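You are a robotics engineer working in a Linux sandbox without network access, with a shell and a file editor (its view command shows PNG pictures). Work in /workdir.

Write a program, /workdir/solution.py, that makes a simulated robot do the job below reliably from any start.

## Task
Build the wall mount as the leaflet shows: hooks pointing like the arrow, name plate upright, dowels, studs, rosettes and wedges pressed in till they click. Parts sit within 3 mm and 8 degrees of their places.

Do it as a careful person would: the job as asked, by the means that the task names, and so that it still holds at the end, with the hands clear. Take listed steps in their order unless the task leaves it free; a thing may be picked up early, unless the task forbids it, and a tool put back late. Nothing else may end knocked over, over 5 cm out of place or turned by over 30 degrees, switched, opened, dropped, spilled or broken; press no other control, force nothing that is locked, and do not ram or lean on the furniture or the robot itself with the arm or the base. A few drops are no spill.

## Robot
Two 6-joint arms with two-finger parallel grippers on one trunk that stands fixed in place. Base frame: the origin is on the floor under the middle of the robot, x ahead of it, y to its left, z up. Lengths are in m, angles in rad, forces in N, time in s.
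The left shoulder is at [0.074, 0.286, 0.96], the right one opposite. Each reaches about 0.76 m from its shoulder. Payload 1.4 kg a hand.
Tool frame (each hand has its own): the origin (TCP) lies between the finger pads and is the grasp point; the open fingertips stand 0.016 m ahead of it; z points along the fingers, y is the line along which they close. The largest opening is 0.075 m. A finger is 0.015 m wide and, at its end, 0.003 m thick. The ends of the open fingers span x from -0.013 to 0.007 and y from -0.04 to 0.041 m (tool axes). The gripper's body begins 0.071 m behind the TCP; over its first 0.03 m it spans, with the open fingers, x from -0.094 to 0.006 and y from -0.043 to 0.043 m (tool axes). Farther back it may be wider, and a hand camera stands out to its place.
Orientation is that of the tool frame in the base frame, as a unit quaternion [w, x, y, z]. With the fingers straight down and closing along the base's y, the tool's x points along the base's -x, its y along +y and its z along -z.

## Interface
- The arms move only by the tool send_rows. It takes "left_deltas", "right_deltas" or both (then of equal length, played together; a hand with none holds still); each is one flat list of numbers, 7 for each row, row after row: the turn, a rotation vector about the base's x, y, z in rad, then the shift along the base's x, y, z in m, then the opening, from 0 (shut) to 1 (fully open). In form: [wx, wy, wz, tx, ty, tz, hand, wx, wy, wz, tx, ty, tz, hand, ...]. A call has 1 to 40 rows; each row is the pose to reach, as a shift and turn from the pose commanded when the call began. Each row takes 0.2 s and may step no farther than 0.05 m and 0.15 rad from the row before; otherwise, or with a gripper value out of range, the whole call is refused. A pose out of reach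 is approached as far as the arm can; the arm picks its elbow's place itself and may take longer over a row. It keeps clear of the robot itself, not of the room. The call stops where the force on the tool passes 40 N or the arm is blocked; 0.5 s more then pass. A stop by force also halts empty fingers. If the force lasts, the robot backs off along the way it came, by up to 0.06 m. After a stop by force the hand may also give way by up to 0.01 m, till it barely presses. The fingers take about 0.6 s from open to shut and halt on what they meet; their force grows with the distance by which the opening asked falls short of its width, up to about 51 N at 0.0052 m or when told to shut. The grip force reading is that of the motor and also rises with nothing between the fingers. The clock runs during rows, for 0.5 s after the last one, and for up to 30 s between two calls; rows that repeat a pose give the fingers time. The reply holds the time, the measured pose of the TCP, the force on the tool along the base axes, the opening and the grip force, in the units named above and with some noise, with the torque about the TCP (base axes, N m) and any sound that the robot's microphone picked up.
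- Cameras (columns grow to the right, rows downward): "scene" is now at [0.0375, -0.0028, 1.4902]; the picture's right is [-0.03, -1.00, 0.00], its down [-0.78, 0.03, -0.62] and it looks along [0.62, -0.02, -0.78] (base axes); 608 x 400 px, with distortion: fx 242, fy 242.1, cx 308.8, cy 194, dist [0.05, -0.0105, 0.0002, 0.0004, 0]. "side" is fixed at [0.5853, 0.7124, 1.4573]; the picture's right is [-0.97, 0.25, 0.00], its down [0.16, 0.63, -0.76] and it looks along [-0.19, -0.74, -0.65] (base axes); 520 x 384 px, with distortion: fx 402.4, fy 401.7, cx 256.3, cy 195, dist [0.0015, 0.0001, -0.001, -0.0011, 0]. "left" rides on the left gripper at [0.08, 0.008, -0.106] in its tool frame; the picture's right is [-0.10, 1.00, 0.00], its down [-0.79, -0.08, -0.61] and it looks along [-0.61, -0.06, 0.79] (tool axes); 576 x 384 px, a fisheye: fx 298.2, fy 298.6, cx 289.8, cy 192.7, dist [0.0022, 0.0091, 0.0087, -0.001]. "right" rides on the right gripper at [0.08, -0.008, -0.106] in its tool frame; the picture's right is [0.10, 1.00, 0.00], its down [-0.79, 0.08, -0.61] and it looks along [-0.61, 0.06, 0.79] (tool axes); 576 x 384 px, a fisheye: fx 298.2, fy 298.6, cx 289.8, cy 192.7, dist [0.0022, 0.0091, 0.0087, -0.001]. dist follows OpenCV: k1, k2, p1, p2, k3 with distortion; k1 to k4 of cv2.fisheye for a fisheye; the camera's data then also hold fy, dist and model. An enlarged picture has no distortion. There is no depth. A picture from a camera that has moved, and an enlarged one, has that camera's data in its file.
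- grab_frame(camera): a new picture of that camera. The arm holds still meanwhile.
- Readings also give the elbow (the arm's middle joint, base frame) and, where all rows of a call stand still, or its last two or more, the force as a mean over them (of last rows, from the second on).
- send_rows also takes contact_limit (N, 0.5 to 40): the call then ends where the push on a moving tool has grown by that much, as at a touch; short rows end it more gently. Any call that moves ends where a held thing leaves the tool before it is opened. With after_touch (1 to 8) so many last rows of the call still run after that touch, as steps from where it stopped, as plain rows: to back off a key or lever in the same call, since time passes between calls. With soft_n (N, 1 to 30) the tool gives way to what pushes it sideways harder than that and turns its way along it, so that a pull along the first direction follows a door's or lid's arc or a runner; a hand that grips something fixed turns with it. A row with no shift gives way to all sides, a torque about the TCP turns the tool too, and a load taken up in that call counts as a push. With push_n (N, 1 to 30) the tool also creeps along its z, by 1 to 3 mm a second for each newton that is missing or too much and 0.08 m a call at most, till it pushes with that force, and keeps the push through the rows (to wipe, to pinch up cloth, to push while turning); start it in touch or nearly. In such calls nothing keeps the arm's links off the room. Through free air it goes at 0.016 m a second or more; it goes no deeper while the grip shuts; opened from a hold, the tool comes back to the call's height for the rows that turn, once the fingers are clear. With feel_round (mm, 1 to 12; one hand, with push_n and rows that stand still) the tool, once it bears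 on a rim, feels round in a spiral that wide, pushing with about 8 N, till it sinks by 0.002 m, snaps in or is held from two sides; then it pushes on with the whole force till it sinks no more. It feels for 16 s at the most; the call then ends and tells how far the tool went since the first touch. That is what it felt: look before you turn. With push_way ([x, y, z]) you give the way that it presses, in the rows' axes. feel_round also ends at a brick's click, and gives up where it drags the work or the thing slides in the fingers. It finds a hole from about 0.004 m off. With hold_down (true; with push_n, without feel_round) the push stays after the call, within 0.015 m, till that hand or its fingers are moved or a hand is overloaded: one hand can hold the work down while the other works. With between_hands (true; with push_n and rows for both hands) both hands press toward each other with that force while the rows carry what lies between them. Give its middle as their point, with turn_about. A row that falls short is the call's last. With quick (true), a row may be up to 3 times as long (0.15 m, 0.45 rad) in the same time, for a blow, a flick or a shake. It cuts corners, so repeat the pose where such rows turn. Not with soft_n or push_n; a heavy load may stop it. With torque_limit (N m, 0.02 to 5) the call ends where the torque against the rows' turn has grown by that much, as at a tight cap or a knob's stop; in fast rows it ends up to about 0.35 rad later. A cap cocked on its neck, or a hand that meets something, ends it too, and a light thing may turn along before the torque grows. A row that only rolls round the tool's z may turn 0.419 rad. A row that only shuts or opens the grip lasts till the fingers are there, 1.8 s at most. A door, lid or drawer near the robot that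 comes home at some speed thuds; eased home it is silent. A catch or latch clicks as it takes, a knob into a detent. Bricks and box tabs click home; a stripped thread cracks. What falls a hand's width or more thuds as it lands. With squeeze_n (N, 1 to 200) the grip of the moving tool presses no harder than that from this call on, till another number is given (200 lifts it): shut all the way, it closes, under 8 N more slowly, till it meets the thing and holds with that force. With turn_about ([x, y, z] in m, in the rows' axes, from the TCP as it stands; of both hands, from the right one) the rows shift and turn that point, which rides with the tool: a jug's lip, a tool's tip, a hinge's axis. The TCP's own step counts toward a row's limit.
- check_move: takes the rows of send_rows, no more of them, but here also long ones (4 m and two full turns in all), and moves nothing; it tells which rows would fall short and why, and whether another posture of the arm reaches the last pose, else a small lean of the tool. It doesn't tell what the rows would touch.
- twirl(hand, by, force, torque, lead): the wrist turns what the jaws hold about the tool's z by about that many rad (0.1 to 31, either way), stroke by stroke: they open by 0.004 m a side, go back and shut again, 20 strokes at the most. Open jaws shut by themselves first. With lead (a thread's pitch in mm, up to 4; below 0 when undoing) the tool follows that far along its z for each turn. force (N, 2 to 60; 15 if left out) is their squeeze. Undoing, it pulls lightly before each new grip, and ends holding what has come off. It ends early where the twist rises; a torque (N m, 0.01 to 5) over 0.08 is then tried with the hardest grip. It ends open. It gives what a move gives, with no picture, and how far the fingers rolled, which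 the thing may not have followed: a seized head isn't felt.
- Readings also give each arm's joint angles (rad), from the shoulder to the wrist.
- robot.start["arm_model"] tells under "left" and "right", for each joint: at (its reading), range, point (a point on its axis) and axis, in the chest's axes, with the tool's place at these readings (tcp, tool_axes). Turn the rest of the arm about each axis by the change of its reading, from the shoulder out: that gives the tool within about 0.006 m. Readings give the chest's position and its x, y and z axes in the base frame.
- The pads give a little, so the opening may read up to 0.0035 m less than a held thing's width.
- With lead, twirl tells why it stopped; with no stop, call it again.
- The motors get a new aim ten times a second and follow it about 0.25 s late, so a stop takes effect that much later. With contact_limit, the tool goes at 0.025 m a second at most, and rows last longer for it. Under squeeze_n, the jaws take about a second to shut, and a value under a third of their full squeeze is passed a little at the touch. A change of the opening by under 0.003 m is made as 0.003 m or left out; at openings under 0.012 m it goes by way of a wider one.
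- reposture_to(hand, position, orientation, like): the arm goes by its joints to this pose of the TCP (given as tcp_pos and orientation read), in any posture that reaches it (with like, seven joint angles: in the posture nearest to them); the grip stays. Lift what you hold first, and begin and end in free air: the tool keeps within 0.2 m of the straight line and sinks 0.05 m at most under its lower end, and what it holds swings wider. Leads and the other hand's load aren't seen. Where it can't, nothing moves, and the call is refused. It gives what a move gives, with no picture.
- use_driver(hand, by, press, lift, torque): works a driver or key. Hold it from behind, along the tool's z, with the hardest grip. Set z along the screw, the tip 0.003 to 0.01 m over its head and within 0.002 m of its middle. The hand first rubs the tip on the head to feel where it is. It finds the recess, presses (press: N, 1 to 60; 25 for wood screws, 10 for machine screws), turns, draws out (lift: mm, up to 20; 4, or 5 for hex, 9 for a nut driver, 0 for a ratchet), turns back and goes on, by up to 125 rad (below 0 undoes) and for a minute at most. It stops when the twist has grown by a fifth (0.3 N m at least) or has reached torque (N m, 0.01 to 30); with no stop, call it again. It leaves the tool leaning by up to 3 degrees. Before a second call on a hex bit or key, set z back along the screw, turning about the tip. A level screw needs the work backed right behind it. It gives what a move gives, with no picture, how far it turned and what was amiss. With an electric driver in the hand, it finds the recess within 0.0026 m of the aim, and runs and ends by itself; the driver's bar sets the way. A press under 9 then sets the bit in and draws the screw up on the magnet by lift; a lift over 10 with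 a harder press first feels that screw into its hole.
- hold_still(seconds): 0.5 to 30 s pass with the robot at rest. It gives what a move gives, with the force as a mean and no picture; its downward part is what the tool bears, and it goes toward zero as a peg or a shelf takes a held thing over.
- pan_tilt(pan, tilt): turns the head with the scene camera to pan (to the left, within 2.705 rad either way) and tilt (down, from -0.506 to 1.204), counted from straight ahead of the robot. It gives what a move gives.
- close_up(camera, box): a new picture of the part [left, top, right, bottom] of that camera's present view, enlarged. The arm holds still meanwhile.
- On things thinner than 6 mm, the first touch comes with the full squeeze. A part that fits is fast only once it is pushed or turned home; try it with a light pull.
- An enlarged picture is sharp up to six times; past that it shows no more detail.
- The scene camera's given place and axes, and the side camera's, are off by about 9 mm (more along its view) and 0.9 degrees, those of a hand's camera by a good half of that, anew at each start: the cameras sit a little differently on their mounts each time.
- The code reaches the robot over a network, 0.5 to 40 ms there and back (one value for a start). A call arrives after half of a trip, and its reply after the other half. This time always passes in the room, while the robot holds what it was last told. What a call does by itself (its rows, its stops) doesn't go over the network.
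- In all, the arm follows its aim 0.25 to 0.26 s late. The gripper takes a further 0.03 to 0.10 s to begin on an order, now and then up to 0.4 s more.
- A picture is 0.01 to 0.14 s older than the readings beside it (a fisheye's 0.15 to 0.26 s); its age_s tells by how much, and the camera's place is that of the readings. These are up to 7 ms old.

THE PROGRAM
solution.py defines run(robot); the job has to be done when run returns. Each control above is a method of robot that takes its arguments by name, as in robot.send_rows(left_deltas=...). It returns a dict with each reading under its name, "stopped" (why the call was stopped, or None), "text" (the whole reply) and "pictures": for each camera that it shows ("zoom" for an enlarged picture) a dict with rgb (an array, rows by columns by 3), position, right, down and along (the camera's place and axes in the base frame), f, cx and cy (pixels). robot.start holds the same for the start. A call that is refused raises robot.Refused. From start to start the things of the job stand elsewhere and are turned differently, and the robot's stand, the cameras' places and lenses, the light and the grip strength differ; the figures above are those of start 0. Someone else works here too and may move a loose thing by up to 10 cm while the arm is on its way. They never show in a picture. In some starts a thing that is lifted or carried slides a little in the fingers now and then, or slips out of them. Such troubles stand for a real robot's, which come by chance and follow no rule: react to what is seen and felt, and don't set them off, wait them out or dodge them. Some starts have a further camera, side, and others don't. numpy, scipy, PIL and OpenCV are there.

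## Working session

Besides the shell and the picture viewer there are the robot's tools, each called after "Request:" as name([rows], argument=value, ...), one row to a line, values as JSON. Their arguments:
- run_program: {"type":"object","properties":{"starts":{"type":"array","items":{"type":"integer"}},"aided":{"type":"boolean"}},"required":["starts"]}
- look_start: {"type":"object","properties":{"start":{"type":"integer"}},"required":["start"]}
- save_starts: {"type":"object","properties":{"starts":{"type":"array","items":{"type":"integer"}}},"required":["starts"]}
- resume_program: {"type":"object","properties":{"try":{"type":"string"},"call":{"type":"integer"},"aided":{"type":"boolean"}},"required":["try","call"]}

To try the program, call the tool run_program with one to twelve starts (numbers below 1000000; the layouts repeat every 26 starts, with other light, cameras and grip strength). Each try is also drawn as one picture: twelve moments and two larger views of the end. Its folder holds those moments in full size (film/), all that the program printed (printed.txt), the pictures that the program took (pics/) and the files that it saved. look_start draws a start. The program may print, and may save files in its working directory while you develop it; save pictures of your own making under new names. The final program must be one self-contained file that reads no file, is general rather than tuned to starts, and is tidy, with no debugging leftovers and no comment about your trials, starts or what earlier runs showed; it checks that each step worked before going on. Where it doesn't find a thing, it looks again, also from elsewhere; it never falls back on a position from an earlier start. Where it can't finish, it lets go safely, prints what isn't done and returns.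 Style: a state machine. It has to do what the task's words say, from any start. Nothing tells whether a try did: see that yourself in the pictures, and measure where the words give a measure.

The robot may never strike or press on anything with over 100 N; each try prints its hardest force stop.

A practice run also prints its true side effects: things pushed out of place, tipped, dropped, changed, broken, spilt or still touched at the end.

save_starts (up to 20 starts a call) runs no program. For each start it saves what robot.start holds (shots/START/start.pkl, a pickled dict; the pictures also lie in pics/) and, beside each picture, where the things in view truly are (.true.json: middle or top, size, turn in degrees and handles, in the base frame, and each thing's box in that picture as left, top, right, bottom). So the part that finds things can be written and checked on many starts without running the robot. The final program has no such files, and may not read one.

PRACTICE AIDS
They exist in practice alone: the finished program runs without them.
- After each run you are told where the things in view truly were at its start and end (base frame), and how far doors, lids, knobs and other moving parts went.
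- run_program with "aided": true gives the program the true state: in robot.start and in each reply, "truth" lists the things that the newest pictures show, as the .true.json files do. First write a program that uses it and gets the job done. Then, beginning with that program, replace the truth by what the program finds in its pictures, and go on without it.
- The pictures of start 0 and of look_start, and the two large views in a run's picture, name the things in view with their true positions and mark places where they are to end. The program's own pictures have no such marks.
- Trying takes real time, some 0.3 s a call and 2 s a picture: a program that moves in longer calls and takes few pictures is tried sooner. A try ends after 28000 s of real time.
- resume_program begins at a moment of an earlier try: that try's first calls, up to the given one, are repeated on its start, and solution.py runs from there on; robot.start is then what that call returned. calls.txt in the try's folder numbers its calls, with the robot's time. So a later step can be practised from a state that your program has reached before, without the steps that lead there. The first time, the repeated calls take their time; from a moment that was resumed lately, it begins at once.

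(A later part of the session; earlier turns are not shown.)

```bash
cd /workdir; cat src/55_finding.py
```

```text
# ---------------------------------------------------------------- finding the parts

# Tones are log(red / green), log(blue / green) and log(green) under white light: their means and spreads.
TONES = {name: np.array(tone, np.float32) for name, tone in {
    "mat": ((-0.79, 0.72, -1.57), (0.12, 0.12, 0.45)), "table": ((-0.3, 0.37, -0.9), (0.08, 0.07, 0.45)),
    "board": ((0.03, -0.08, -0.05), (0.07, 0.12, 0.2)), "wood": ((0.0, -0.1, -1.2), (0.16, 0.22, 0.8)),
    "pale": ((-0.12, 0.04, -0.9), (0.17, 0.13, 0.9)), "walnut": ((0.2, 0.05, -2.5), (0.17, 0.15, 0.6)),
    "slate": ((-0.1, 0.3, -2.4), (0.16, 0.16, 0.55)), "brass": ((0.25, -0.95, -1.7), (0.22, 0.4, 1.0)),
    "red": ((1.3, -0.15, -3.0), (0.35, 0.25, 0.7))}.items()}
GROUNDS = ("table", "mat", "board", "wood")
COLOURS = ("pale", "walnut", "slate", "brass", "red")
WAYS = 8
LETTERS = "MY PROPS"
Guess = namedtuple("Guess", "score pose")


def best_first(guesses):
    return sorted(guesses, key=lambda guess: -guess.score)


def tone_match(tones, mean, spread):
    """The log-likelihood of each tone."""
    return -0.5 * (((tones - mean) / spread) ** 2).sum(-1) - np.log(spread).sum()


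class Evidence:
    """What a view straight down tells at each spot: how likely each colour of part is, which edges run there, and
    whether it has changed since an earlier view from the same place."""
    GRAIN = 1.2 * MM

    def __init__(self, view, covers, earlier=None):
        self.view = view
        self.zoom = view.eye[2] / view.focal[0] / self.GRAIN
        small = cv2.resize(view.light, None, fx=self.zoom, fy=self.zoom, interpolation=cv2.INTER_AREA)
        light = np.log(small + 0.004)
        tones = np.stack([light[..., 0] - light[..., 1], light[..., 2] - light[..., 1], light[..., 1]], -1)
        self.shown = cv2.erode((small.max(2) > 0).astype(np.uint8), np.ones((5, 5), np.uint8)) > 0
        for shape, T in covers:
            self.shown &= ~self.covered(shape, T)
        self.ground = self.grounds()
        plain = int(((self.ground == 1) & self.shown).sum() > 2000)
        tones -= np.median(tones[(self.ground == plain) & self.shown], axis=0) - TONES[GROUNDS[plain]][0]
        usual = np.max([self.ground_match(tones, k) for k in range(len(GROUNDS))], axis=0)
        matches = {colour: tone_match(tones, *TONES[colour]) for colour in COLOURS}
        self.likely = {}
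        for colour in COLOURS:
            rival = np.max([usual] + [matches[c] for c in COLOURS if c != colour], axis=0)
            self.likely[colour] = sum(share * np.tanh((matches[colour] - np.maximum(other, -4)) / 3)
                                      for share, other in ((0.65, usual), (0.35, rival)))
        self.likely["slate"] = np.maximum(self.likely["slate"], self.likely["brass"])
        self.light = np.log(small + 0.03)
        self.steps = self.edge_strengths(self.light)
        self.changed = np.zeros(self.shown.shape, np.float32) if earlier is None else self.changes(earlier)
        table, arrow = np.zeros((2, *self.shown.shape), np.uint8)
        self.paint(table, box_corners(TABLE_TOP[:2], (-TABLE_TOP[2], TABLE_TOP[2]), [TABLE]), 1)
        self.paint(arrow, np.c_[ARROW, np.full(3, BOARD)], 1)
        self.free = {kind: self.shown & (table > 0) for kind in KINDS}
        self.take_out(arrow > 0, flat=True)

    def changes(self, earlier):
        step = cv2.GaussianBlur(self.light - earlier, (0, 0), 0.8)
        drift = median_filter(step[::8, ::8], (15, 15, 1))
        step = np.linalg.norm(step - cv2.resize(drift, step.shape[1::-1]), axis=2)
        return np.tanh(step / (3 * np.median(step) + 0.03) - 1)

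    def take_out(self, spots, flat):
        """Notes that a known thing shows at these spots. If it is dark and flat, a small part may yet lie on it."""
        for kind, free in self.free.items():
            if not flat or kind in (BATTEN, PLATE):
                free &= ~spots
            elif kind.colour in ("walnut", "brass"):
                free &= ~spots | (self.changed > 0)

    def pixels(self, points):
        return (self.view.project(points) + 0.5) * self.zoom - 0.5

    def paint(self, canvas, corners, value):
        hull = cv2.convexHull((np.clip(self.pixels(corners), -4000, 4000) * 8).round().astype(np.int32))
        cv2.fillConvexPoly(canvas, hull, value, shift=3)

    def grounds(self):
        """Which of GROUNDS each spot shows where no part stands."""
        ground = np.zeros(self.shown.shape, np.uint8)
        self.paint(ground, TRAY.solids[0].corners, 1)
        for solid in TRAY.solids[1:]:
            self.paint(ground, solid.corners, 3)
        for solid in TRAY.solids[1:]:
            self.paint(ground, solid.corners[solid.corners[:, 2] > MM], 2)
        for mouth in TRAY.mouths:
            self.paint(ground, mouth, 3)
        return ground

    def ground_match(self, tones, index):
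        """How well each tone suits one of GROUNDS, whose tint is taken from the spots around."""
        mean, spread = TONES[GROUNDS[index]]
        region = (self.ground == index) & self.shown
        few = tones[::4, ::4]
        local = np.broadcast_to(mean, few.shape)
        for width in (2.5, 1.5):
            weight = (region[::4, ::4] * np.exp(-0.5 * (((few - local) / spread / width) ** 2).sum(-1)))[..., None]
            sums = cv2.GaussianBlur(np.dstack([few * weight, weight]).astype(np.float32), (0, 0), 12)
            local = (sums[..., :3] + 0.003 * mean) / (sums[..., 3:] + 0.003)
        local = cv2.resize(local, region.shape[::-1])
        shade = np.clip(tones[..., 2] - local[..., 2], -0.6, 0)
        local[..., 2] += shade
        near = cv2.dilate(region.astype(np.uint8), np.ones((3, 3), np.uint8)) > 0
        return np.where(near, tone_match(tones, local, spread * np.float32((1, 1, 0.6))) + 2 * shade, -20)

    @staticmethod
    def edge_strengths(light):
        right, down = (cv2.Sobel(light, cv2.CV_32F, *way, scale=1 / 8) for way in ((1, 0), (0, 1)))
        xx, xy, yy = (right * right).sum(2), (right * down).sum(2), (down * down).sum(2)
        steps = []
        for angle in np.arange(WAYS) * np.pi / WAYS:
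            c, s = np.float32(np.cos(angle)), np.float32(np.sin(angle))
            across = c * c * xx + 2 * c * s * xy + s * s * yy
            beside = np.zeros((3, 3), np.uint8)
            beside[1 + round(s), 1 + round(c)] = beside[1 - round(s), 1 - round(c)] = 1
            ridge = (across >= cv2.dilate(across, beside)) * across / (across + 3 * (xx + yy - across) + 0.07 ** 2)
            near = cv2.dilate(ridge, None)
            steps.append(np.max([ridge, 0.85 * near, 0.4 * cv2.dilate(near, None)], axis=0))
        return np.array(steps)

    def covered(self, shape, T):
        """The spots that a thing covers."""
        covered = np.zeros(self.shown.shape, np.uint8)
        for solid in shape.solids:
            self.paint(covered, apply(T, solid.corners), 1)
        return cv2.dilate(covered, None) > 0

    def newly_likely(self, kind):
        return np.clip(self.likely[kind.colour] + np.where(self.changed > 0, 0.9, 0.4) * self.changed, -1, 1)

    def spots(self, kind, count):
        """Points of the mat's plane over which the kind's colour shows most."""
        width = kind.shape.size / 5 / self.GRAIN
        amount, edges = (cv2.GaussianBlur(layer * self.free[kind], (0, 0), width)
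                         for layer in (np.maximum(self.newly_likely(kind), 0), self.steps.max(0)))
        amount *= np.minimum(edges / 0.3, 1)
        found = []
        for _ in range(count):
            _, most, _, (column, row) = cv2.minMaxLoc(amount)
            if most < 0.08:
                break
            cv2.circle(amount, (column, row), int(width * 2.5), 0, -1)
            offset = ((np.array([column, row]) + 0.5) / self.zoom - 0.5 - self.view.middle) * self.zoom * self.GRAIN
            found.append(np.r_[self.view.eye[:2] - offset[::-1], 0])
        return found

    def stencil(self, kind, T, others=()):
        """Points on the edges of a part, within it and around it, with the layer that tests each and its weight."""
        line = outline(self.view, kind.shape, T, others)
        every = slice(None, None, len(line.points) // 70 + 1)
        points, out, contour = line.points[every], line.out[every], line.contour[every]
        across = self.pixels(points + out * 1e-4) - self.pixels(points)
        ways = np.round(np.arctan2(across[:, 1], across[:, 0]) / np.pi * WAYS).astype(int) % WAYS
        groups = [(points, ways, 1.0), ((points - out * 2.4 * MM)[contour], WAYS, 0.45),
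                  (0.4 * points[contour][::2] + 0.6 * apply(T, kind.shape.middle), WAYS, 0.25),
                  ((points + out * 2.8 * MM)[contour], WAYS + 1, 0.5)]
        return (np.vstack([p for p, _, _ in groups]), np.concatenate([np.broadcast_to(k, len(p)) for p, k, _ in groups]),
                np.concatenate([np.full(len(p), weight / (len(p) + 3)) for p, _, weight in groups]))

    def layers(self, kind, new=False):
        """The layers that test a stencil; a new part is expected where the view has changed."""
        likely = self.likely[kind.colour]
        inside = self.newly_likely(kind) if new else likely
        return np.concatenate([self.steps - 0.3, [inside, -np.maximum(likely, 0)]]) * self.free[kind]

    def scores(self, layers, stencil, shifts):
        """How well a stencil fits, for each pair of these shifts along x and along y."""
        points, layer, weight = stencil
        _, rows, columns = layers.shape
        moves = -np.outer(self.view.eye[2] / (self.view.eye[2] - points[:, 2]), shifts) / self.GRAIN
        column, row = (np.clip(start[:, None] + moves + 0.5, 0, size - 1).astype(np.int32)
                       for start, size in zip(self.pixels(points).T, (columns, rows)))
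        index = ((layer[:, None] * rows + row) * columns)[:, :, None] + column[:, None, :]
        return np.tensordot(weight.astype(np.float32), layers.take(index), 1)

    def best_shift(self, kind, layers, T, shifts):
        """The score and the pose of the best shift of this pose."""
        scores = self.scores(layers, self.stencil(kind, T), shifts)
        i, j = np.unravel_index(scores.argmax(), scores.shape)
        return Guess(scores[i, j], shifted(T, (shifts[i], shifts[j], 0)))

    def guesses(self, kind, rests, layers, spot, level):
        """Near a spot, for each of these ways to rest: the best pose, and the best that faces elsewhere."""
        size, eye = kind.shape.size, self.view.eye
        step = max(self.GRAIN, size / 40)
        spread = np.array([cv2.dilate(layer, None, iterations=int(step / self.GRAIN / 2)) for layer in layers])
        found = []
        for rest in rests:
            height = level + apply(rest.pose, kind.shape.middle)[2]
            x, y, _ = spot + (eye - spot) * height / eye[2]
            yaws = np.linspace(0, rest.period, int(rest.period * size / step / 7) + 1, endpoint=False)
            rough = best_first(self.best_shift(kind, spread, flat_pose(x, y, level, yaw) @ rest.pose,
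                                               np.arange(-16, 17) * step) for yaw in yaws)
            elsewhere = [guess for guess in rough if apart(guess.pose, rough[0].pose)[1] > 2] if rest.period > 4 else []
            turns = np.linspace(-0.6, 0.6, 5) * rest.period / len(yaws) if rest.period else [0]
            for _, T in rough[:1] + elsewhere[:1]:
                poses = [nudged(T, np.r_[0, 0, 0, 0, 0, turn], apply(T, kind.shape.middle)) for turn in turns]
                found += best_first(self.best_shift(kind, layers, U, np.linspace(-2, 2, 13) * step) for U in poses)[:1]
        return best_first(found)


def read_label(view, T):
    """The name plate's pose, turned as its label shows; and how clearly the letters tell their way up."""
    letters = np.zeros((60, 400), np.uint8)
    cv2.putText(letters, LETTERS, (0, 50), cv2.FONT_HERSHEY_TRIPLEX, 2, 255, 4)
    x, y, wide, high = cv2.boundingRect(letters)
    letters = np.pad(cv2.resize(letters[y:y + high, x:x + wide], (148, 20), interpolation=cv2.INTER_AREA), 6)
    letters = cv2.GaussianBlur(letters.astype(np.float32), (0, 0), 2)
    if T[2, 2] < 0:
        T = T @ pose(EZ * 9 * MM, rotation(EY * np.pi))
    spots = box_corners(np.arange(24, -25, -1) * MM / 4, np.arange(85, -86, -1) * MM / 4, [9 * MM])
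    label = sample(view.blurred(0.5), view.project(apply(T, spots))).reshape(49, 171, 3)
    rim = sample(view.blurred(0.5), view.project(apply(T, box_corners((-0.009, 0.009), (-0.034, 0.034), [9 * MM]))))
    if np.median(label[..., 0]) < 2 * np.median(rim[:, 0]):
        return T @ pose(EZ * 9 * MM, rotation(EY * np.pi)), 0.0
    upright, turned = (cv2.matchTemplate(-label[::way, ::way, 1], letters, cv2.TM_CCOEFF_NORMED).max()
                       for way in (1, -1))
    return T @ flat_pose(0, 0, 0, 0 if upright > turned else np.pi), abs(upright - turned)


def likely_moves(shift, rise, tilt, turn):
    return np.diag([shift, shift, rise, tilt, tilt, turn])


def footings(kind, T, eye, relief):
    """The poses that look like T from the eye and in which the part stands on something."""
    ray = apply(T, kind.shape.middle) - eye
    lowest = apply(T, kind.shape.corners)[:, 2].min()
    poses = shifted(T, np.outer(np.arange(TABLE - MM, 40 * MM, 0.5 * MM) - lowest, ray / ray[2]))
    miss = np.abs(relief.clearance(apply(poses, kind.shape.skin)))
    dips = (miss < 2 * MM) & (miss <= np.r_[miss[1:], 1]) & (miss < np.r_[1, miss[:-1]])
    return poses[dips][:3]


def overhang(kind, T, relief):
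    """How far the part's middle lies beyond the points on which it stands."""
    points = apply(T, kind.shape.skin)
    heights = points[:, 2] - relief.at(points)
    touching = cv2.convexHull(points[heights < heights.min() + 2 * MM, :2].astype(np.float32))
    return max(0.0, -cv2.pointPolygonTest(touching, tuple(apply(T, kind.shape.middle)[:2]), True))


def looks_the_same(part, T):
    far, turn = apart(alike(part.kind, T), part.pose)
    return ((far < 5 * MM) & (turn < 20 * DEG)).any()


class Finder:
    """Finds and checks parts in a view straight down. The doubts are parts that a closer look did not bear out."""

    def __init__(self, view, known, covers, doubts=(), earlier=None):
        self.view, self.doubts, self.evidence = view, doubts, Evidence(view, covers, earlier)
        self.covers = [(TRAY, np.eye(4)), *covers]
        self.parts = []
        for part in known:
            self.accept(part)

    def accept(self, part):
        self.parts.append(part)
        self.evidence.take_out(self.evidence.covered(part.kind.shape, part.pose), part.kind in (BATTEN, PLATE))

    def hiding(self, kind, T):
        """The things that may hide a part at this pose."""
        middle = apply(T, kind.shape.middle)
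        return self.covers + shapes_of(part for part in self.parts if np.linalg.norm(part.middle - middle) < 0.2)

    def share_shown(self, kind, T):
        points = outline(self.view, kind.shape, T, self.hiding(kind, T)).points
        shown = sample(self.evidence.shown.astype(np.uint8), self.evidence.pixels(points)).sum()
        return shown / len(kind.shape.seen_from(apply(inverse(T), self.view.eye)))

    def confirm(self, part):
        """How well the view bears a part out where it was last seen; None if that spot is hidden."""
        if self.share_shown(part.kind, part.pose) < 0.45:
            return None
        return self.rate(part.kind, part.pose, self.evidence.layers(part.kind)).merit

    def unchanged(self, part):
        """Whether the view shows the same as the earlier one where the part is."""
        return sample(self.evidence.changed, self.evidence.pixels(part.skin)).mean() < -0.2

    def rate(self, kind, T, layers, relief=None):
        """The part fitted to the picture from this pose on, with its merit; with a relief, it is stood on that."""
        others = self.hiding(kind, T)
        moves, doubt = likely_moves(0.5 * MM, 1e-5, 1 * DEG, 2 * DEG), 0.0
        if relief is not None:
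            uneven = overhang(kind, T, relief) > 2 * MM or np.ptp(relief.at(apply(T, kind.shape.skin))) > 5 * MM
            moves = likely_moves(3 * MM, 1e-5, (8 if uneven and abs(T[2, 2]) < 0.99 else 0.3) * DEG, 8 * DEG)
        T, support = fit_pose([self.view], kind.shape, T, moves, others, (3 * MM, 1.5 * MM))
        if relief is not None:
            T = min([*footings(kind, T, self.view.eye, relief)] or [T], key=lambda U: apart(U, T)[0])
            doubt = abs(relief.clearance(apply(T, kind.shape.skin))) * 30 + overhang(kind, T, relief) * 20
            doubt = min(doubt, 0.3) + (0.1 if T[2, 2] > 0.99 else 0.2)
        score = self.evidence.scores(layers, self.evidence.stencil(kind, T, others), np.zeros(1))[0, 0]
        doubt += 0.2 * sum(other.kind is kind and looks_the_same(other, T) for other in self.doubts)
        shown = min(1.0, 1.6 * self.share_shown(kind, T))
        return Part(kind, T, (score + support.mean()) * shown - 0.3 - doubt)

    def best_near(self, kind, rests, spot, layers, relief):
        level = np.median(BARE_TRAY.at(spot + box_corners(*[np.linspace(-0.02, 0.02, 5)] * 2, [0])))
        guesses = self.evidence.guesses(kind, rests, layers, spot, level)
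        rated = [self.rate(kind, U, layers, relief) for score, T in guesses if score > max(0, guesses[0].score - 0.3)
                 for U in [*footings(kind, T, self.view.eye, relief)] or [T]]
        rated += [self.rate(kind, T, layers) for T in kind.seats if np.linalg.norm(T[:3, 3] - spot) < 0.05]
        best = max(rated, key=lambda part: part.merit, default=Part(kind, np.eye(4), -1))
        if kind is PLATE and abs(best.pose[2, 2]) > 0.7:
            best.pose, clear = read_label(self.view, best.pose)
            log("label", clear)  # dev
        return best

    def find(self, kind, count, least, hints=()):
        """Takes up to so many further parts of a kind into self.parts; it looks at the hinted points in any case."""
        relief, eye = BARE_TRAY.plus(shapes_of(self.parts)).grown(-1), self.view.eye
        hints = [eye + (hint - eye) * eye[2] / (eye[2] - hint[2]) for hint in hints]
        tried = []
        for _ in range(count):
            layers = self.evidence.layers(kind, new=True)
            for spot in hints + self.evidence.spots(kind, count + 6):
                if any(part.merit > 0.85 for _, part in tried):
                    break
                if all(np.linalg.norm(spot - other) > kind.shape.size / 5 for other, _ in tried):
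                    tried.append((spot, self.best_near(kind, kind.rests, spot, layers, relief)))
            tried.sort(key=lambda entry: -entry[1].merit)
            found = [part for _, part in tried]
            if found and found[0].merit < 0.75:
                found += [self.best_near(kind, kind.leans, spot, layers, relief) for spot, _ in tried[:2]]
            best = max(found, key=lambda part: part.merit, default=None)
            log("   ", kind.name, [round(float(p.merit), 2) for p in found])  # dev
            if best is None or best.merit < least:
                return
            self.accept(best)
            hints = []
            tried = [(spot, part) for spot, part in tried if np.linalg.norm(part.middle - best.middle) > kind.shape.size]
```

```bash
cd /workdir; cat src/10_poses.py src/50_arms.py src/42_parts.py src/43_relief.py
```

```text
# ---------------------------------------------------------------- poses

def unit(v):
    v = np.asarray(v, float)
    return v / np.maximum(np.linalg.norm(v, axis=-1, keepdims=True), 1e-12)


def rotation(vector):
    vector = np.asarray(vector, float)
    return cv2.Rodrigues(vector)[0] if vector.ndim == 1 else Rotation.from_rotvec(vector).as_matrix()


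def pose(position=(0, 0, 0), R=np.eye(3)):
    T = np.zeros(np.broadcast_shapes(np.shape(position)[:-1], R.shape[:-2]) + (4, 4))
    T[..., :3, :3], T[..., :3, 3], T[..., 3, 3] = R, position, 1
    return T


def flat_pose(x, y, z, yaw=0.0):
    return pose((x, y, z), rotation(EZ * yaw))


def tool_pose(position, yaw=0.0, tilt=0.0):
    """Fingers down with the camera on the robot's side, then leaning forward by tilt and turned by yaw."""
    return pose(position, rotation(EZ * yaw) @ rotation(-EY * tilt) @ np.diag([-1.0, 1, -1]))


def inverse(T):
    back = T[..., :3, :3].swapaxes(-1, -2)
    return pose(-(back @ T[..., :3, 3:])[..., 0], back)


def apply(T, points):
    return np.asarray(points) @ T[..., :3, :3].swapaxes(-1, -2) + (T[:3, 3] if T.ndim == 2 else T[..., None, :3, 3])


def shifted(T, by):
    return pose(T[..., :3, 3] + by, T[..., :3, :3])


def nudged(T, step, pivot=None):
    """T after a shift step[:3] and a turn step[3:] about the pivot (its own origin if left out)."""
    R = rotation(step[3:])
    pivot = T[:3, 3] if pivot is None else pivot
    return pose(pivot + R @ (T[:3, 3] - pivot) + step[:3], R @ T[:3, :3])


def difference(A, B):
    """The shift and turn that lead from pose B to pose A."""
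    turn = Rotation.from_matrix(A[..., :3, :3] @ B[..., :3, :3].swapaxes(-1, -2)).as_rotvec()
    return np.concatenate([A[..., :3, 3] - B[..., :3, 3], turn], -1)


def apart(A, B):
    """The distance and the angle between two poses."""
    step = difference(A, B)
    return np.linalg.norm(step[..., :3], axis=-1), np.linalg.norm(step[..., 3:], axis=-1)


def between(A, B, share):
    return nudged(A, difference(B, A) * share)


def yaw_of(T):
    return np.arctan2(T[1, 0], T[0, 0])


def wrapped(angle):
    return (angle + np.pi) % (2 * np.pi) - np.pi
# ---------------------------------------------------------------- arms

LOWEST = np.array([-2.583, -1.536, 0.45, -1.536, 0.035, -2.059])
HIGHEST = np.array([3.019, 2.059, 3.054, 1.536, 3.107, 2.059])
SQUARE = np.array([0, 0, np.pi / 2, np.pi / 2, np.pi / 2, 0])
FULL_GAP = 0.075
MOTOR_GIVE = 1 / 420


def turns_about(axis, angles):
    cross = np.cross(np.eye(3), axis)
    angles = np.asarray(angles)[..., None, None]
    return np.eye(3) + np.sin(angles) * cross + (1 - np.cos(angles)) * (cross @ cross)


class Linkage:
    """The drawn geometry of one arm, in the base frame. Poses and joint angles may come in stacks."""

    def __init__(self, side):
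        self.side = side
        self.axes = np.array([-EZ * side, EY, EY, EY, EX * side, EZ * side])
        self.points = np.array([(x, 0.3 * side, z) for x, z in (
            (0.06, 0.96), (0.08, 0.96), (0.08, 1.224), (0.325, 1.284), (0.325, 1.21), (0.325, 1.21))])
        self.tool = tool_pose((0.281, 0.3 * side, 1.0437))

    def chain(self, q):
        """The joints' axes and places, and the tool's pose."""
        T = np.broadcast_to(np.eye(4), q.shape[:-1] + (4, 4))
        axes, points = [], []
        for k, (axis, point) in enumerate(zip(self.axes, self.points)):
            axes.append(T[..., :3, :3] @ axis)
            points.append(T[..., :3, :3] @ point + T[..., :3, 3])
            R = turns_about(axis, q[..., k] - SQUARE[k])
            T = T @ pose(point - R @ point, R)
        return np.stack(axes, -2), np.stack(points, -2), T @ self.tool

    def joints(self, T):
        """The joint angles for a tool pose; the elbow comes out straight where the pose is too far."""
        x, z = T[..., :3, 0], T[..., :3, 2]
        wrist = T[..., :3, :] @ WRIST - self.points[0]
        outward = unit(wrist * (1, 1, 0))
        pitch = np.arctan2((z * outward).sum(-1), -z[..., 2])
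        far = (wrist * outward).sum(-1) - 0.02 - 0.074 * np.sin(pitch)
        high = wrist[..., 2] + 0.074 * np.cos(pitch)
        upper, lower = 0.264, np.hypot(0.245, 0.06)
        bend = np.arccos(np.clip((far ** 2 + high ** 2 - upper ** 2 - lower ** 2) / (2 * upper * lower), -1, 1))
        shoulder = np.pi / 2 - np.arctan2(high, far) - np.arctan2(lower * np.sin(bend), upper + lower * np.cos(bend))
        elbow = bend + np.arctan2(0.06, 0.245)
        back = -np.cos(pitch)[..., None] * outward - np.sin(pitch)[..., None] * EZ
        swing = np.arcsin(np.clip((z * np.cross(EZ, outward)).sum(-1), -1, 1))
        roll = np.arctan2((x * np.cross(z, back)).sum(-1), (x * back).sum(-1))
        return np.stack([-self.side * np.arctan2(outward[..., 1], outward[..., 0]), shoulder, elbow,
                         np.pi - pitch - shoulder - elbow, np.pi / 2 + self.side * swing, -self.side * roll], -1)

    def loads(self, q):
        """The torques with which the arm's weight bears on its joints."""
        axes, points, tool = self.chain(q)
        weights = [(1, 1.3, points[..., 1:3, :].mean(-2)), (2, 1.0, points[..., 2:4, :].mean(-2)),
                   (3, 0.5, points[..., 3, :]), (4, 0.4, points[..., 4, :]),
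                   (5, 0.7, tool[..., :3, :] @ np.array([-0.044, 0, -0.1, 1]))]
        return sum((np.cross(centre[..., None, :] - points, -9.8 * mass * EZ) * axes).sum(-1) * (np.arange(6) <= link)
                   for link, mass, centre in weights)


class Arm:
    """One arm, with what its camera has shown about the errors of its readings.

    The errors are the joints' zeros, the joints' give under load, and a shift of the arm's foot.
    """
    USUAL = np.r_[np.zeros(6), np.array([0, 0.04, 0.15, 0.35, 0.75, 0]) * DEG, np.zeros(3)]
    SPREAD = np.r_[np.full(6, 2.0) * DEG, np.array([0.001, 0.03, 0.08, 0.15, 0.25, 0.001]) * DEG, np.full(3, 0.012)]

    def __init__(self, hand):
        self.hand = hand
        self.side = 1 if hand == "left" else -1
        self.linkage = Linkage(self.side)
        self.errors = self.USUAL.copy()
        self.base = np.eye(4)
        self.mount, self.mount_known = np.eye(4), False
        self.sightings = []
        self.offset = self.lag = np.zeros(6)
        self.opening = 1.0
        self.commanded = self.read = self.q = self.gap = None

    def take_readings(self, reply):
        w, *vector = reply[self.hand + "_orientation"]
        self.read = pose(reply[self.hand + "_tcp_pos"], Rotation.from_quat([*vector, w]).as_matrix())
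        self.q = self.linkage.joints(self.read)
        self.gap = reply[self.hand + "_finger_gap"]

    def pose_at(self, q, errors=None):
        """Where the tool is in the work frame when the joints read q."""
        errors = self.errors if errors is None else errors
        true = q + errors[:6] + errors[6:12] * self.linkage.loads(q)
        return shifted(self.base, errors[12:]) @ self.linkage.chain(true)[2]

    @property
    def tool(self):
        """Where the tool is now, with the offset that the last look has shown."""
        return nudged(self.pose_at(self.q), self.offset)

    @property
    def aim(self):
        """Where the tool would be if the joints had reached their command."""
        return nudged(self.pose_at(self.linkage.joints(self.commanded)), self.offset)

    @property
    def calibrated(self):
        return len(self.sightings) >= 5

    @property
    def shoulder(self):
        return apply(self.base, self.linkage.points[0])

    @property
    def parked(self):
        """The readings at which the arm leaves the table to the other arm and to the head camera."""
        return self.linkage.joints(tool_pose((0.2, 0.4 * self.side, 1.1), 0.3 * self.side))

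    def straight(self, A, B, stride):
        """The readings along a straight line of the tool."""
        far, turn = apart(A, B)
        shares = np.linspace(0, 1, int(max(far / stride, turn / 0.1)) + 2)[1:]
        return list(self.joints_for(np.array([nudged(between(A, B, share), -self.offset) for share in shares])))

    def raised(self, T, height):
        """T raised to a height, and moved to or from the shoulder as far as it takes to stay in reach."""
        return T if T[2, 3] >= height else self.within_reach(shifted(T, EZ * (height - T[2, 3])))

    def within_reach(self, T):
        inward = unit((self.shoulder - T[:3, 3]) * (1, 1, 0))
        poses = shifted(T, np.outer(np.outer(np.arange(60) * 5 * MM, (1, -1)), inward))
        return poses[(self.margin(poses) > 0.05).argmax()]

    def unloaded(self, T):
        """The readings at which the tool would be at T if the joints didn't give."""
        return self.linkage.joints(inverse(shifted(self.base, self.errors[12:])) @ T) - self.errors[:6]

    def joints_for(self, T):
        """The readings at which the tool is at T."""
        q = self.unloaded(T)
        return q - self.errors[6:12] * self.linkage.loads(q)

    def bearing(self, q, force):
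        """The command with which the tool stays where the readings q put it, while it presses down with that force."""
        axes, points, tool = self.linkage.chain(q)
        torques = -force * np.cross(axes, apply(tool, EZ * TIP) - points)[:, 2]
        return q + torques * (MOTOR_GIVE + self.USUAL[6:12])

    def margin(self, T):
        """The angle that is left to the nearest joint limit or to the wall with the tool at T; below zero out of reach."""
        q = self.unloaded(T)
        return np.minimum(np.minimum(q - LOWEST, HIGHEST - q).min(-1), (T[..., 1, :] @ WRIST - WALL - 0.09) * 4)

    def learn(self, tool):
        """Takes in that the tool has just been seen at this pose."""
        self.sightings.append((self.q, tool))
        q, seen = map(np.array, zip(*self.sightings[:10], *self.sightings[10:][-70:]))
        noise = np.repeat([0.7 * MM, 0.15 * DEG], 3)

        def misfit(x):
            off = difference(seen, self.pose_at(q, self.USUAL + x * self.SPREAD)) / noise
            return np.r_[(off / (1 + (off / 3) ** 2) ** 0.25).ravel(), x]

        start = (self.errors - self.USUAL) / self.SPREAD
        self.errors = self.USUAL + least_squares(misfit, start, max_nfev=8).x * self.SPREAD
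# ---------------------------------------------------------------- the parts
# A part's origin is the middle of its foot; its axes are the work frame's once it is fitted.

def turned_shape(*profiles, rounded=False):
    shape = Shape(1.2 * MM)
    for profile in profiles:
        shape.add_turned(np.array(profile) * MM, rounded)
    return shape


def hook_shape():
    bends = ((19.2, 47.8, 7.2, 180, 90), (23, 60, 5, -90, 0), (21.2, 63.2, 6.8, 0, 90), (-5.2, 63.2, 6.8, 90, 180))
    profile = [(-12, 0), (12, 0)] + [(x + radius * np.cos(angle), z + radius * np.sin(angle))
                                     for x, z, radius, *ends in bends for angle in np.linspace(*ends, 4) * DEG]
    shape = Shape(3 * MM, rounding=1 * MM)
    shape.add_prism(np.array(profile) * MM, -9.53 * MM, 9.53 * MM, pose(R=rotation(EX * np.pi / 2)),
                    pieces=[(0, 1, 2, 17), (2, 3, 16, 17), (3, 4, 15, 16), range(4, 16)])
    return shape


def wedge_shape():
    shape = Shape(2 * MM)
    foot, waist, top = (np.c_[rectangle(0, 0, thick, wide), np.full(4, z)] * MM
                        for thick, wide, z in ((4.6, 16, 0), (7, 18, 11), (7, 18, 36)))
    for low, high in ((foot, waist), (waist, top)):
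        sides = unit(np.cross(np.roll(low, -1, 0) - low, high - low))
        for i in range(4):
            shape.add_edge(low[i], high[i], sides[i - 1], sides[i])
            if low is foot:
                shape.add_edge(low[i - 1], low[i], -EZ, sides[i - 1])
            else:
                shape.add_edge(high[i - 1], high[i], EZ, sides[i - 1])
    shape.solids.append(Solid(np.vstack([foot, waist, top])))
    return shape


def batten_shape():
    shape = Shape(3 * MM)
    shape.add_prism(rectangle(0, 0, 0.1856, 0.04), 0, 14 * MM)
    for side in (-1, 1):
        shape.add_hole(side * 0.079, 0, 14 * MM, 13.6 * MM)
        shape.add_slot(rectangle(side * 0.041, 0, 32.6 * MM, 20.4 * MM), 14 * MM)
    return shape


def plate_shape():
    shape = Shape(2 * MM)
    shape.add_prism(rectangle(0, 0, 0.032, 0.086), 0, 9 * MM)
    shape.add_rim(rectangle(0, 0, 24.2 * MM, 44.4 * MM), 9.4 * MM, bright=-1)
    for x, y in STUD_HOLES:
        shape.add_hole(x, y, 9 * MM, 7.7 * MM)
    return shape


def resting(shape, roll, pitch):
    """The pose of a shape that is rolled and pitched by so many degrees and rests at the origin."""
    R = rotation(EX * roll * DEG) @ rotation(EY * pitch * DEG)
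    return pose(-np.r_[(R @ shape.middle)[:2], (shape.corners @ R[2]).min()], R)


# A way to rest: the pose, and the turn about the vertical after which it looks the same (0 if round).
Rest = namedtuple("Rest", "pose period")


class Kind:
    """A kind of part, with the ways in which it rests on a level ground or leans on something, and its seats in the holders.

    Rests and leans are given as roll, pitch and period in degrees.
    """

    def __init__(self, name, count, colour, shape, rests, leans, seats=()):
        self.name, self.count, self.colour, self.shape, self.seats = name, count, colour, shape, seats
        self.rests, self.leans = ([Rest(resting(shape, roll, pitch), period * DEG) for roll, pitch, period in ways]
                                  for ways in (rests, [(*lean, 360) for lean in leans]))


DOWEL = Kind("dowel", 4, "pale",
             turned_shape([(4.8, 0), (5.6, 0.55), (6, 1.5), (6, 32.5), (5.6, 33.45), (4.8, 34)], rounded=True),
             [(0, 0, 0), (0, 90, 180)], [(0, 25), (0, 48), (0, 70)], [flat_pose(x, y, 0) for x, y in DOWEL_RACK])
BATTEN = Kind("batten", 2, "walnut", batten_shape(), [(0, 0, 180), (90, 0, 180), (25, 0, 360)], [(0, 8), (15, 8), (-15, 8)])
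PLATE = Kind("plate", 1, "slate", plate_shape(), [(0, 0, 180), (0, 90, 360), (0, 25, 360)], [(12, 0), (0, 48)])
STUD = Kind("stud", 2, "brass", turned_shape([(2, 0), (3, 1.25), (3, 19)], [(7, 19), (7, 27), (4, 30)]),
            [(0, 0, 0), (0, 180, 0), (0, 80, 360)], [(0, 30), (0, 55), (0, 110), (0, 135)],
            [flat_pose(x, y, 2 * MM) for x, y in STUD_HOLDERS])
ROSETTE = Kind("rosette", 2, "walnut",
               turned_shape([(4.8, 0), (6, 1.5), (6, 11)], [(13.93, 11), (13.93, 20.1), (10.9, 23.9), (6, 25.6), (0, 26.1)],
                            rounded=True),
               [(0, 0, 0), (0, 180, 0), (0, 90, 360), (0, 50, 360)], [(0, 25), (0, 125), (0, 155)],
               [flat_pose(x, y, 2 * MM) for x, y in ROSETTE_HOLDERS])
HOOK = Kind("hook", 4, "pale", hook_shape(),
            [(0, 0, 360), (90, 0, 360), (-90, 0, 360), (0, -90, 360), (0, 180, 360), (0, 75, 360)],
            [(70, 0), (-70, 0), (110, 0), (-110, 0), (0, -70), (0, -110), (25, -90), (-25, -90), (65, -90), (-65, -90)])
WEDGE = Kind("wedge", 4, "red", wedge_shape(), [(0, 0, 180), (0, 90, 360), (90, 0, 360), (0, 180, 180)],
             [(0, 40), (0, 65), (0, 115), (0, 140), (35, 90), (65, 0), (115, 0)],
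             [flat_pose(x, y, 0) for x, y in WEDGE_RACK])
KINDS = (DOWEL, BATTEN, PLATE, STUD, ROSETTE, HOOK, WEDGE)


class Part:
    """One of the parts, where it was last seen; the place in the wall mount that it has, and whether it is home.

    A doubtful part is to be looked at from near before the work goes on.
    """

    def __init__(self, kind, T, merit=0.0):
        self.kind, self.pose, self.merit = kind, T, merit
        self.place, self.home, self.seen_closely, self.doubtful = None, False, False, False

    @property
    def middle(self):
        return apply(self.pose, self.kind.shape.middle)

    @property
    def skin(self):
        return apply(self.pose, self.kind.shape.skin)


def shapes_of(parts):
    return [(part.kind.shape, part.pose) for part in parts]
# ---------------------------------------------------------------- heights

class Relief:
    """How high things stand at each square millimetre of the work frame."""
    CORNER = np.array([-0.6, -0.8])

    def __init__(self, heights=None):
        self.heights = np.full((1000, 1600), TABLE, np.float32) if heights is None else heights

    def cells(self, points):
        return np.clip((points[..., :2] - self.CORNER) / MM + 0.5, 0, np.array(self.heights.shape) - 1).astype(np.int32)

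    def at(self, points):
        row, column = ((points[..., k] * 1000 + (0.5 - float(self.CORNER[k]) * 1000)).astype(np.int32) for k in (0, 1))
        return self.heights.take(row * self.heights.shape[1] + column, mode="clip")

    def fill(self, corners, height, heights=None):
        hull = cv2.convexHull(np.ascontiguousarray(self.cells(corners)[:, ::-1]))
        cv2.fillConvexPoly(self.heights if heights is None else heights, hull, float(height))

    def plus(self, things):
        """A copy to which these (shape, pose) pairs are added."""
        heights = self.heights.copy()
        for shape, T in things:
            cells = self.cells(apply(T, shape.corners))
            whole = tuple(slice(low, high + 1) for low, high in zip(cells.min(0), cells.max(0)))
            before = heights[whole].copy()
            for solid in shape.solids:
                cells = self.cells(apply(T, solid.corners))
                window = tuple(slice(low, high + 1) for low, high in zip(cells.min(0), cells.max(0)))
                spots = np.moveaxis(np.mgrid[window], 0, -1) * MM + self.CORNER - T[:2, 3]
                normals = solid.planes[:, :3] @ T[:3, :3].T
                slope = np.where(np.abs(normals[:, 2]) < 1e-6, 1e-6, normals[:, 2])
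                cuts = T[2, 3] - (spots @ normals[:, :2].T + solid.planes[:, 3]) / slope
                top, bottom = cuts[..., slope > 0].min(-1), cuts[..., slope < 0].max(-1)
                heights[window] = np.maximum(heights[window], np.where(top >= bottom, top, TABLE))
            for mouth in shape.mouths if abs(T[2, 2]) > 0.95 else ():
                self.fill(apply(T, mouth), T[2, 3], heights)
            heights[whole] = np.maximum(heights[whole], before)
        return Relief(heights)

    def grown(self, millimetres):
        """A copy in which things are wider all round; narrower for a negative number."""
        disc = cv2.getStructuringElement(cv2.MORPH_ELLIPSE, (2 * abs(millimetres) + 1,) * 2)
        return Relief((cv2.dilate if millimetres > 0 else cv2.erode)(self.heights, disc))

    def clearance(self, points):
        """The least height of a cloud of points, or of each in a stack, over what stands below."""
        return (points[..., 2] - self.at(points)).min(-1)

    def openness(self, eyes, points):
        """For each eye, the share that it sees of those points which lie above the relief."""
        points = points[points[:, 2] > self.at(points) + MM].astype(np.float32)
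        rays = eyes[:, None].astype(np.float32) - points
        clear = np.ones(rays.shape[:2], bool)
        for share in np.geomspace(0.02, 0.9, 20).tolist():
            clear &= points[:, 2] + share * rays[..., 2] > self.at(points + share * rays)
        return clear.sum(1) / max(len(points), 1)


BARE_TRAY = Relief().plus([(TRAY, np.eye(4))])
```

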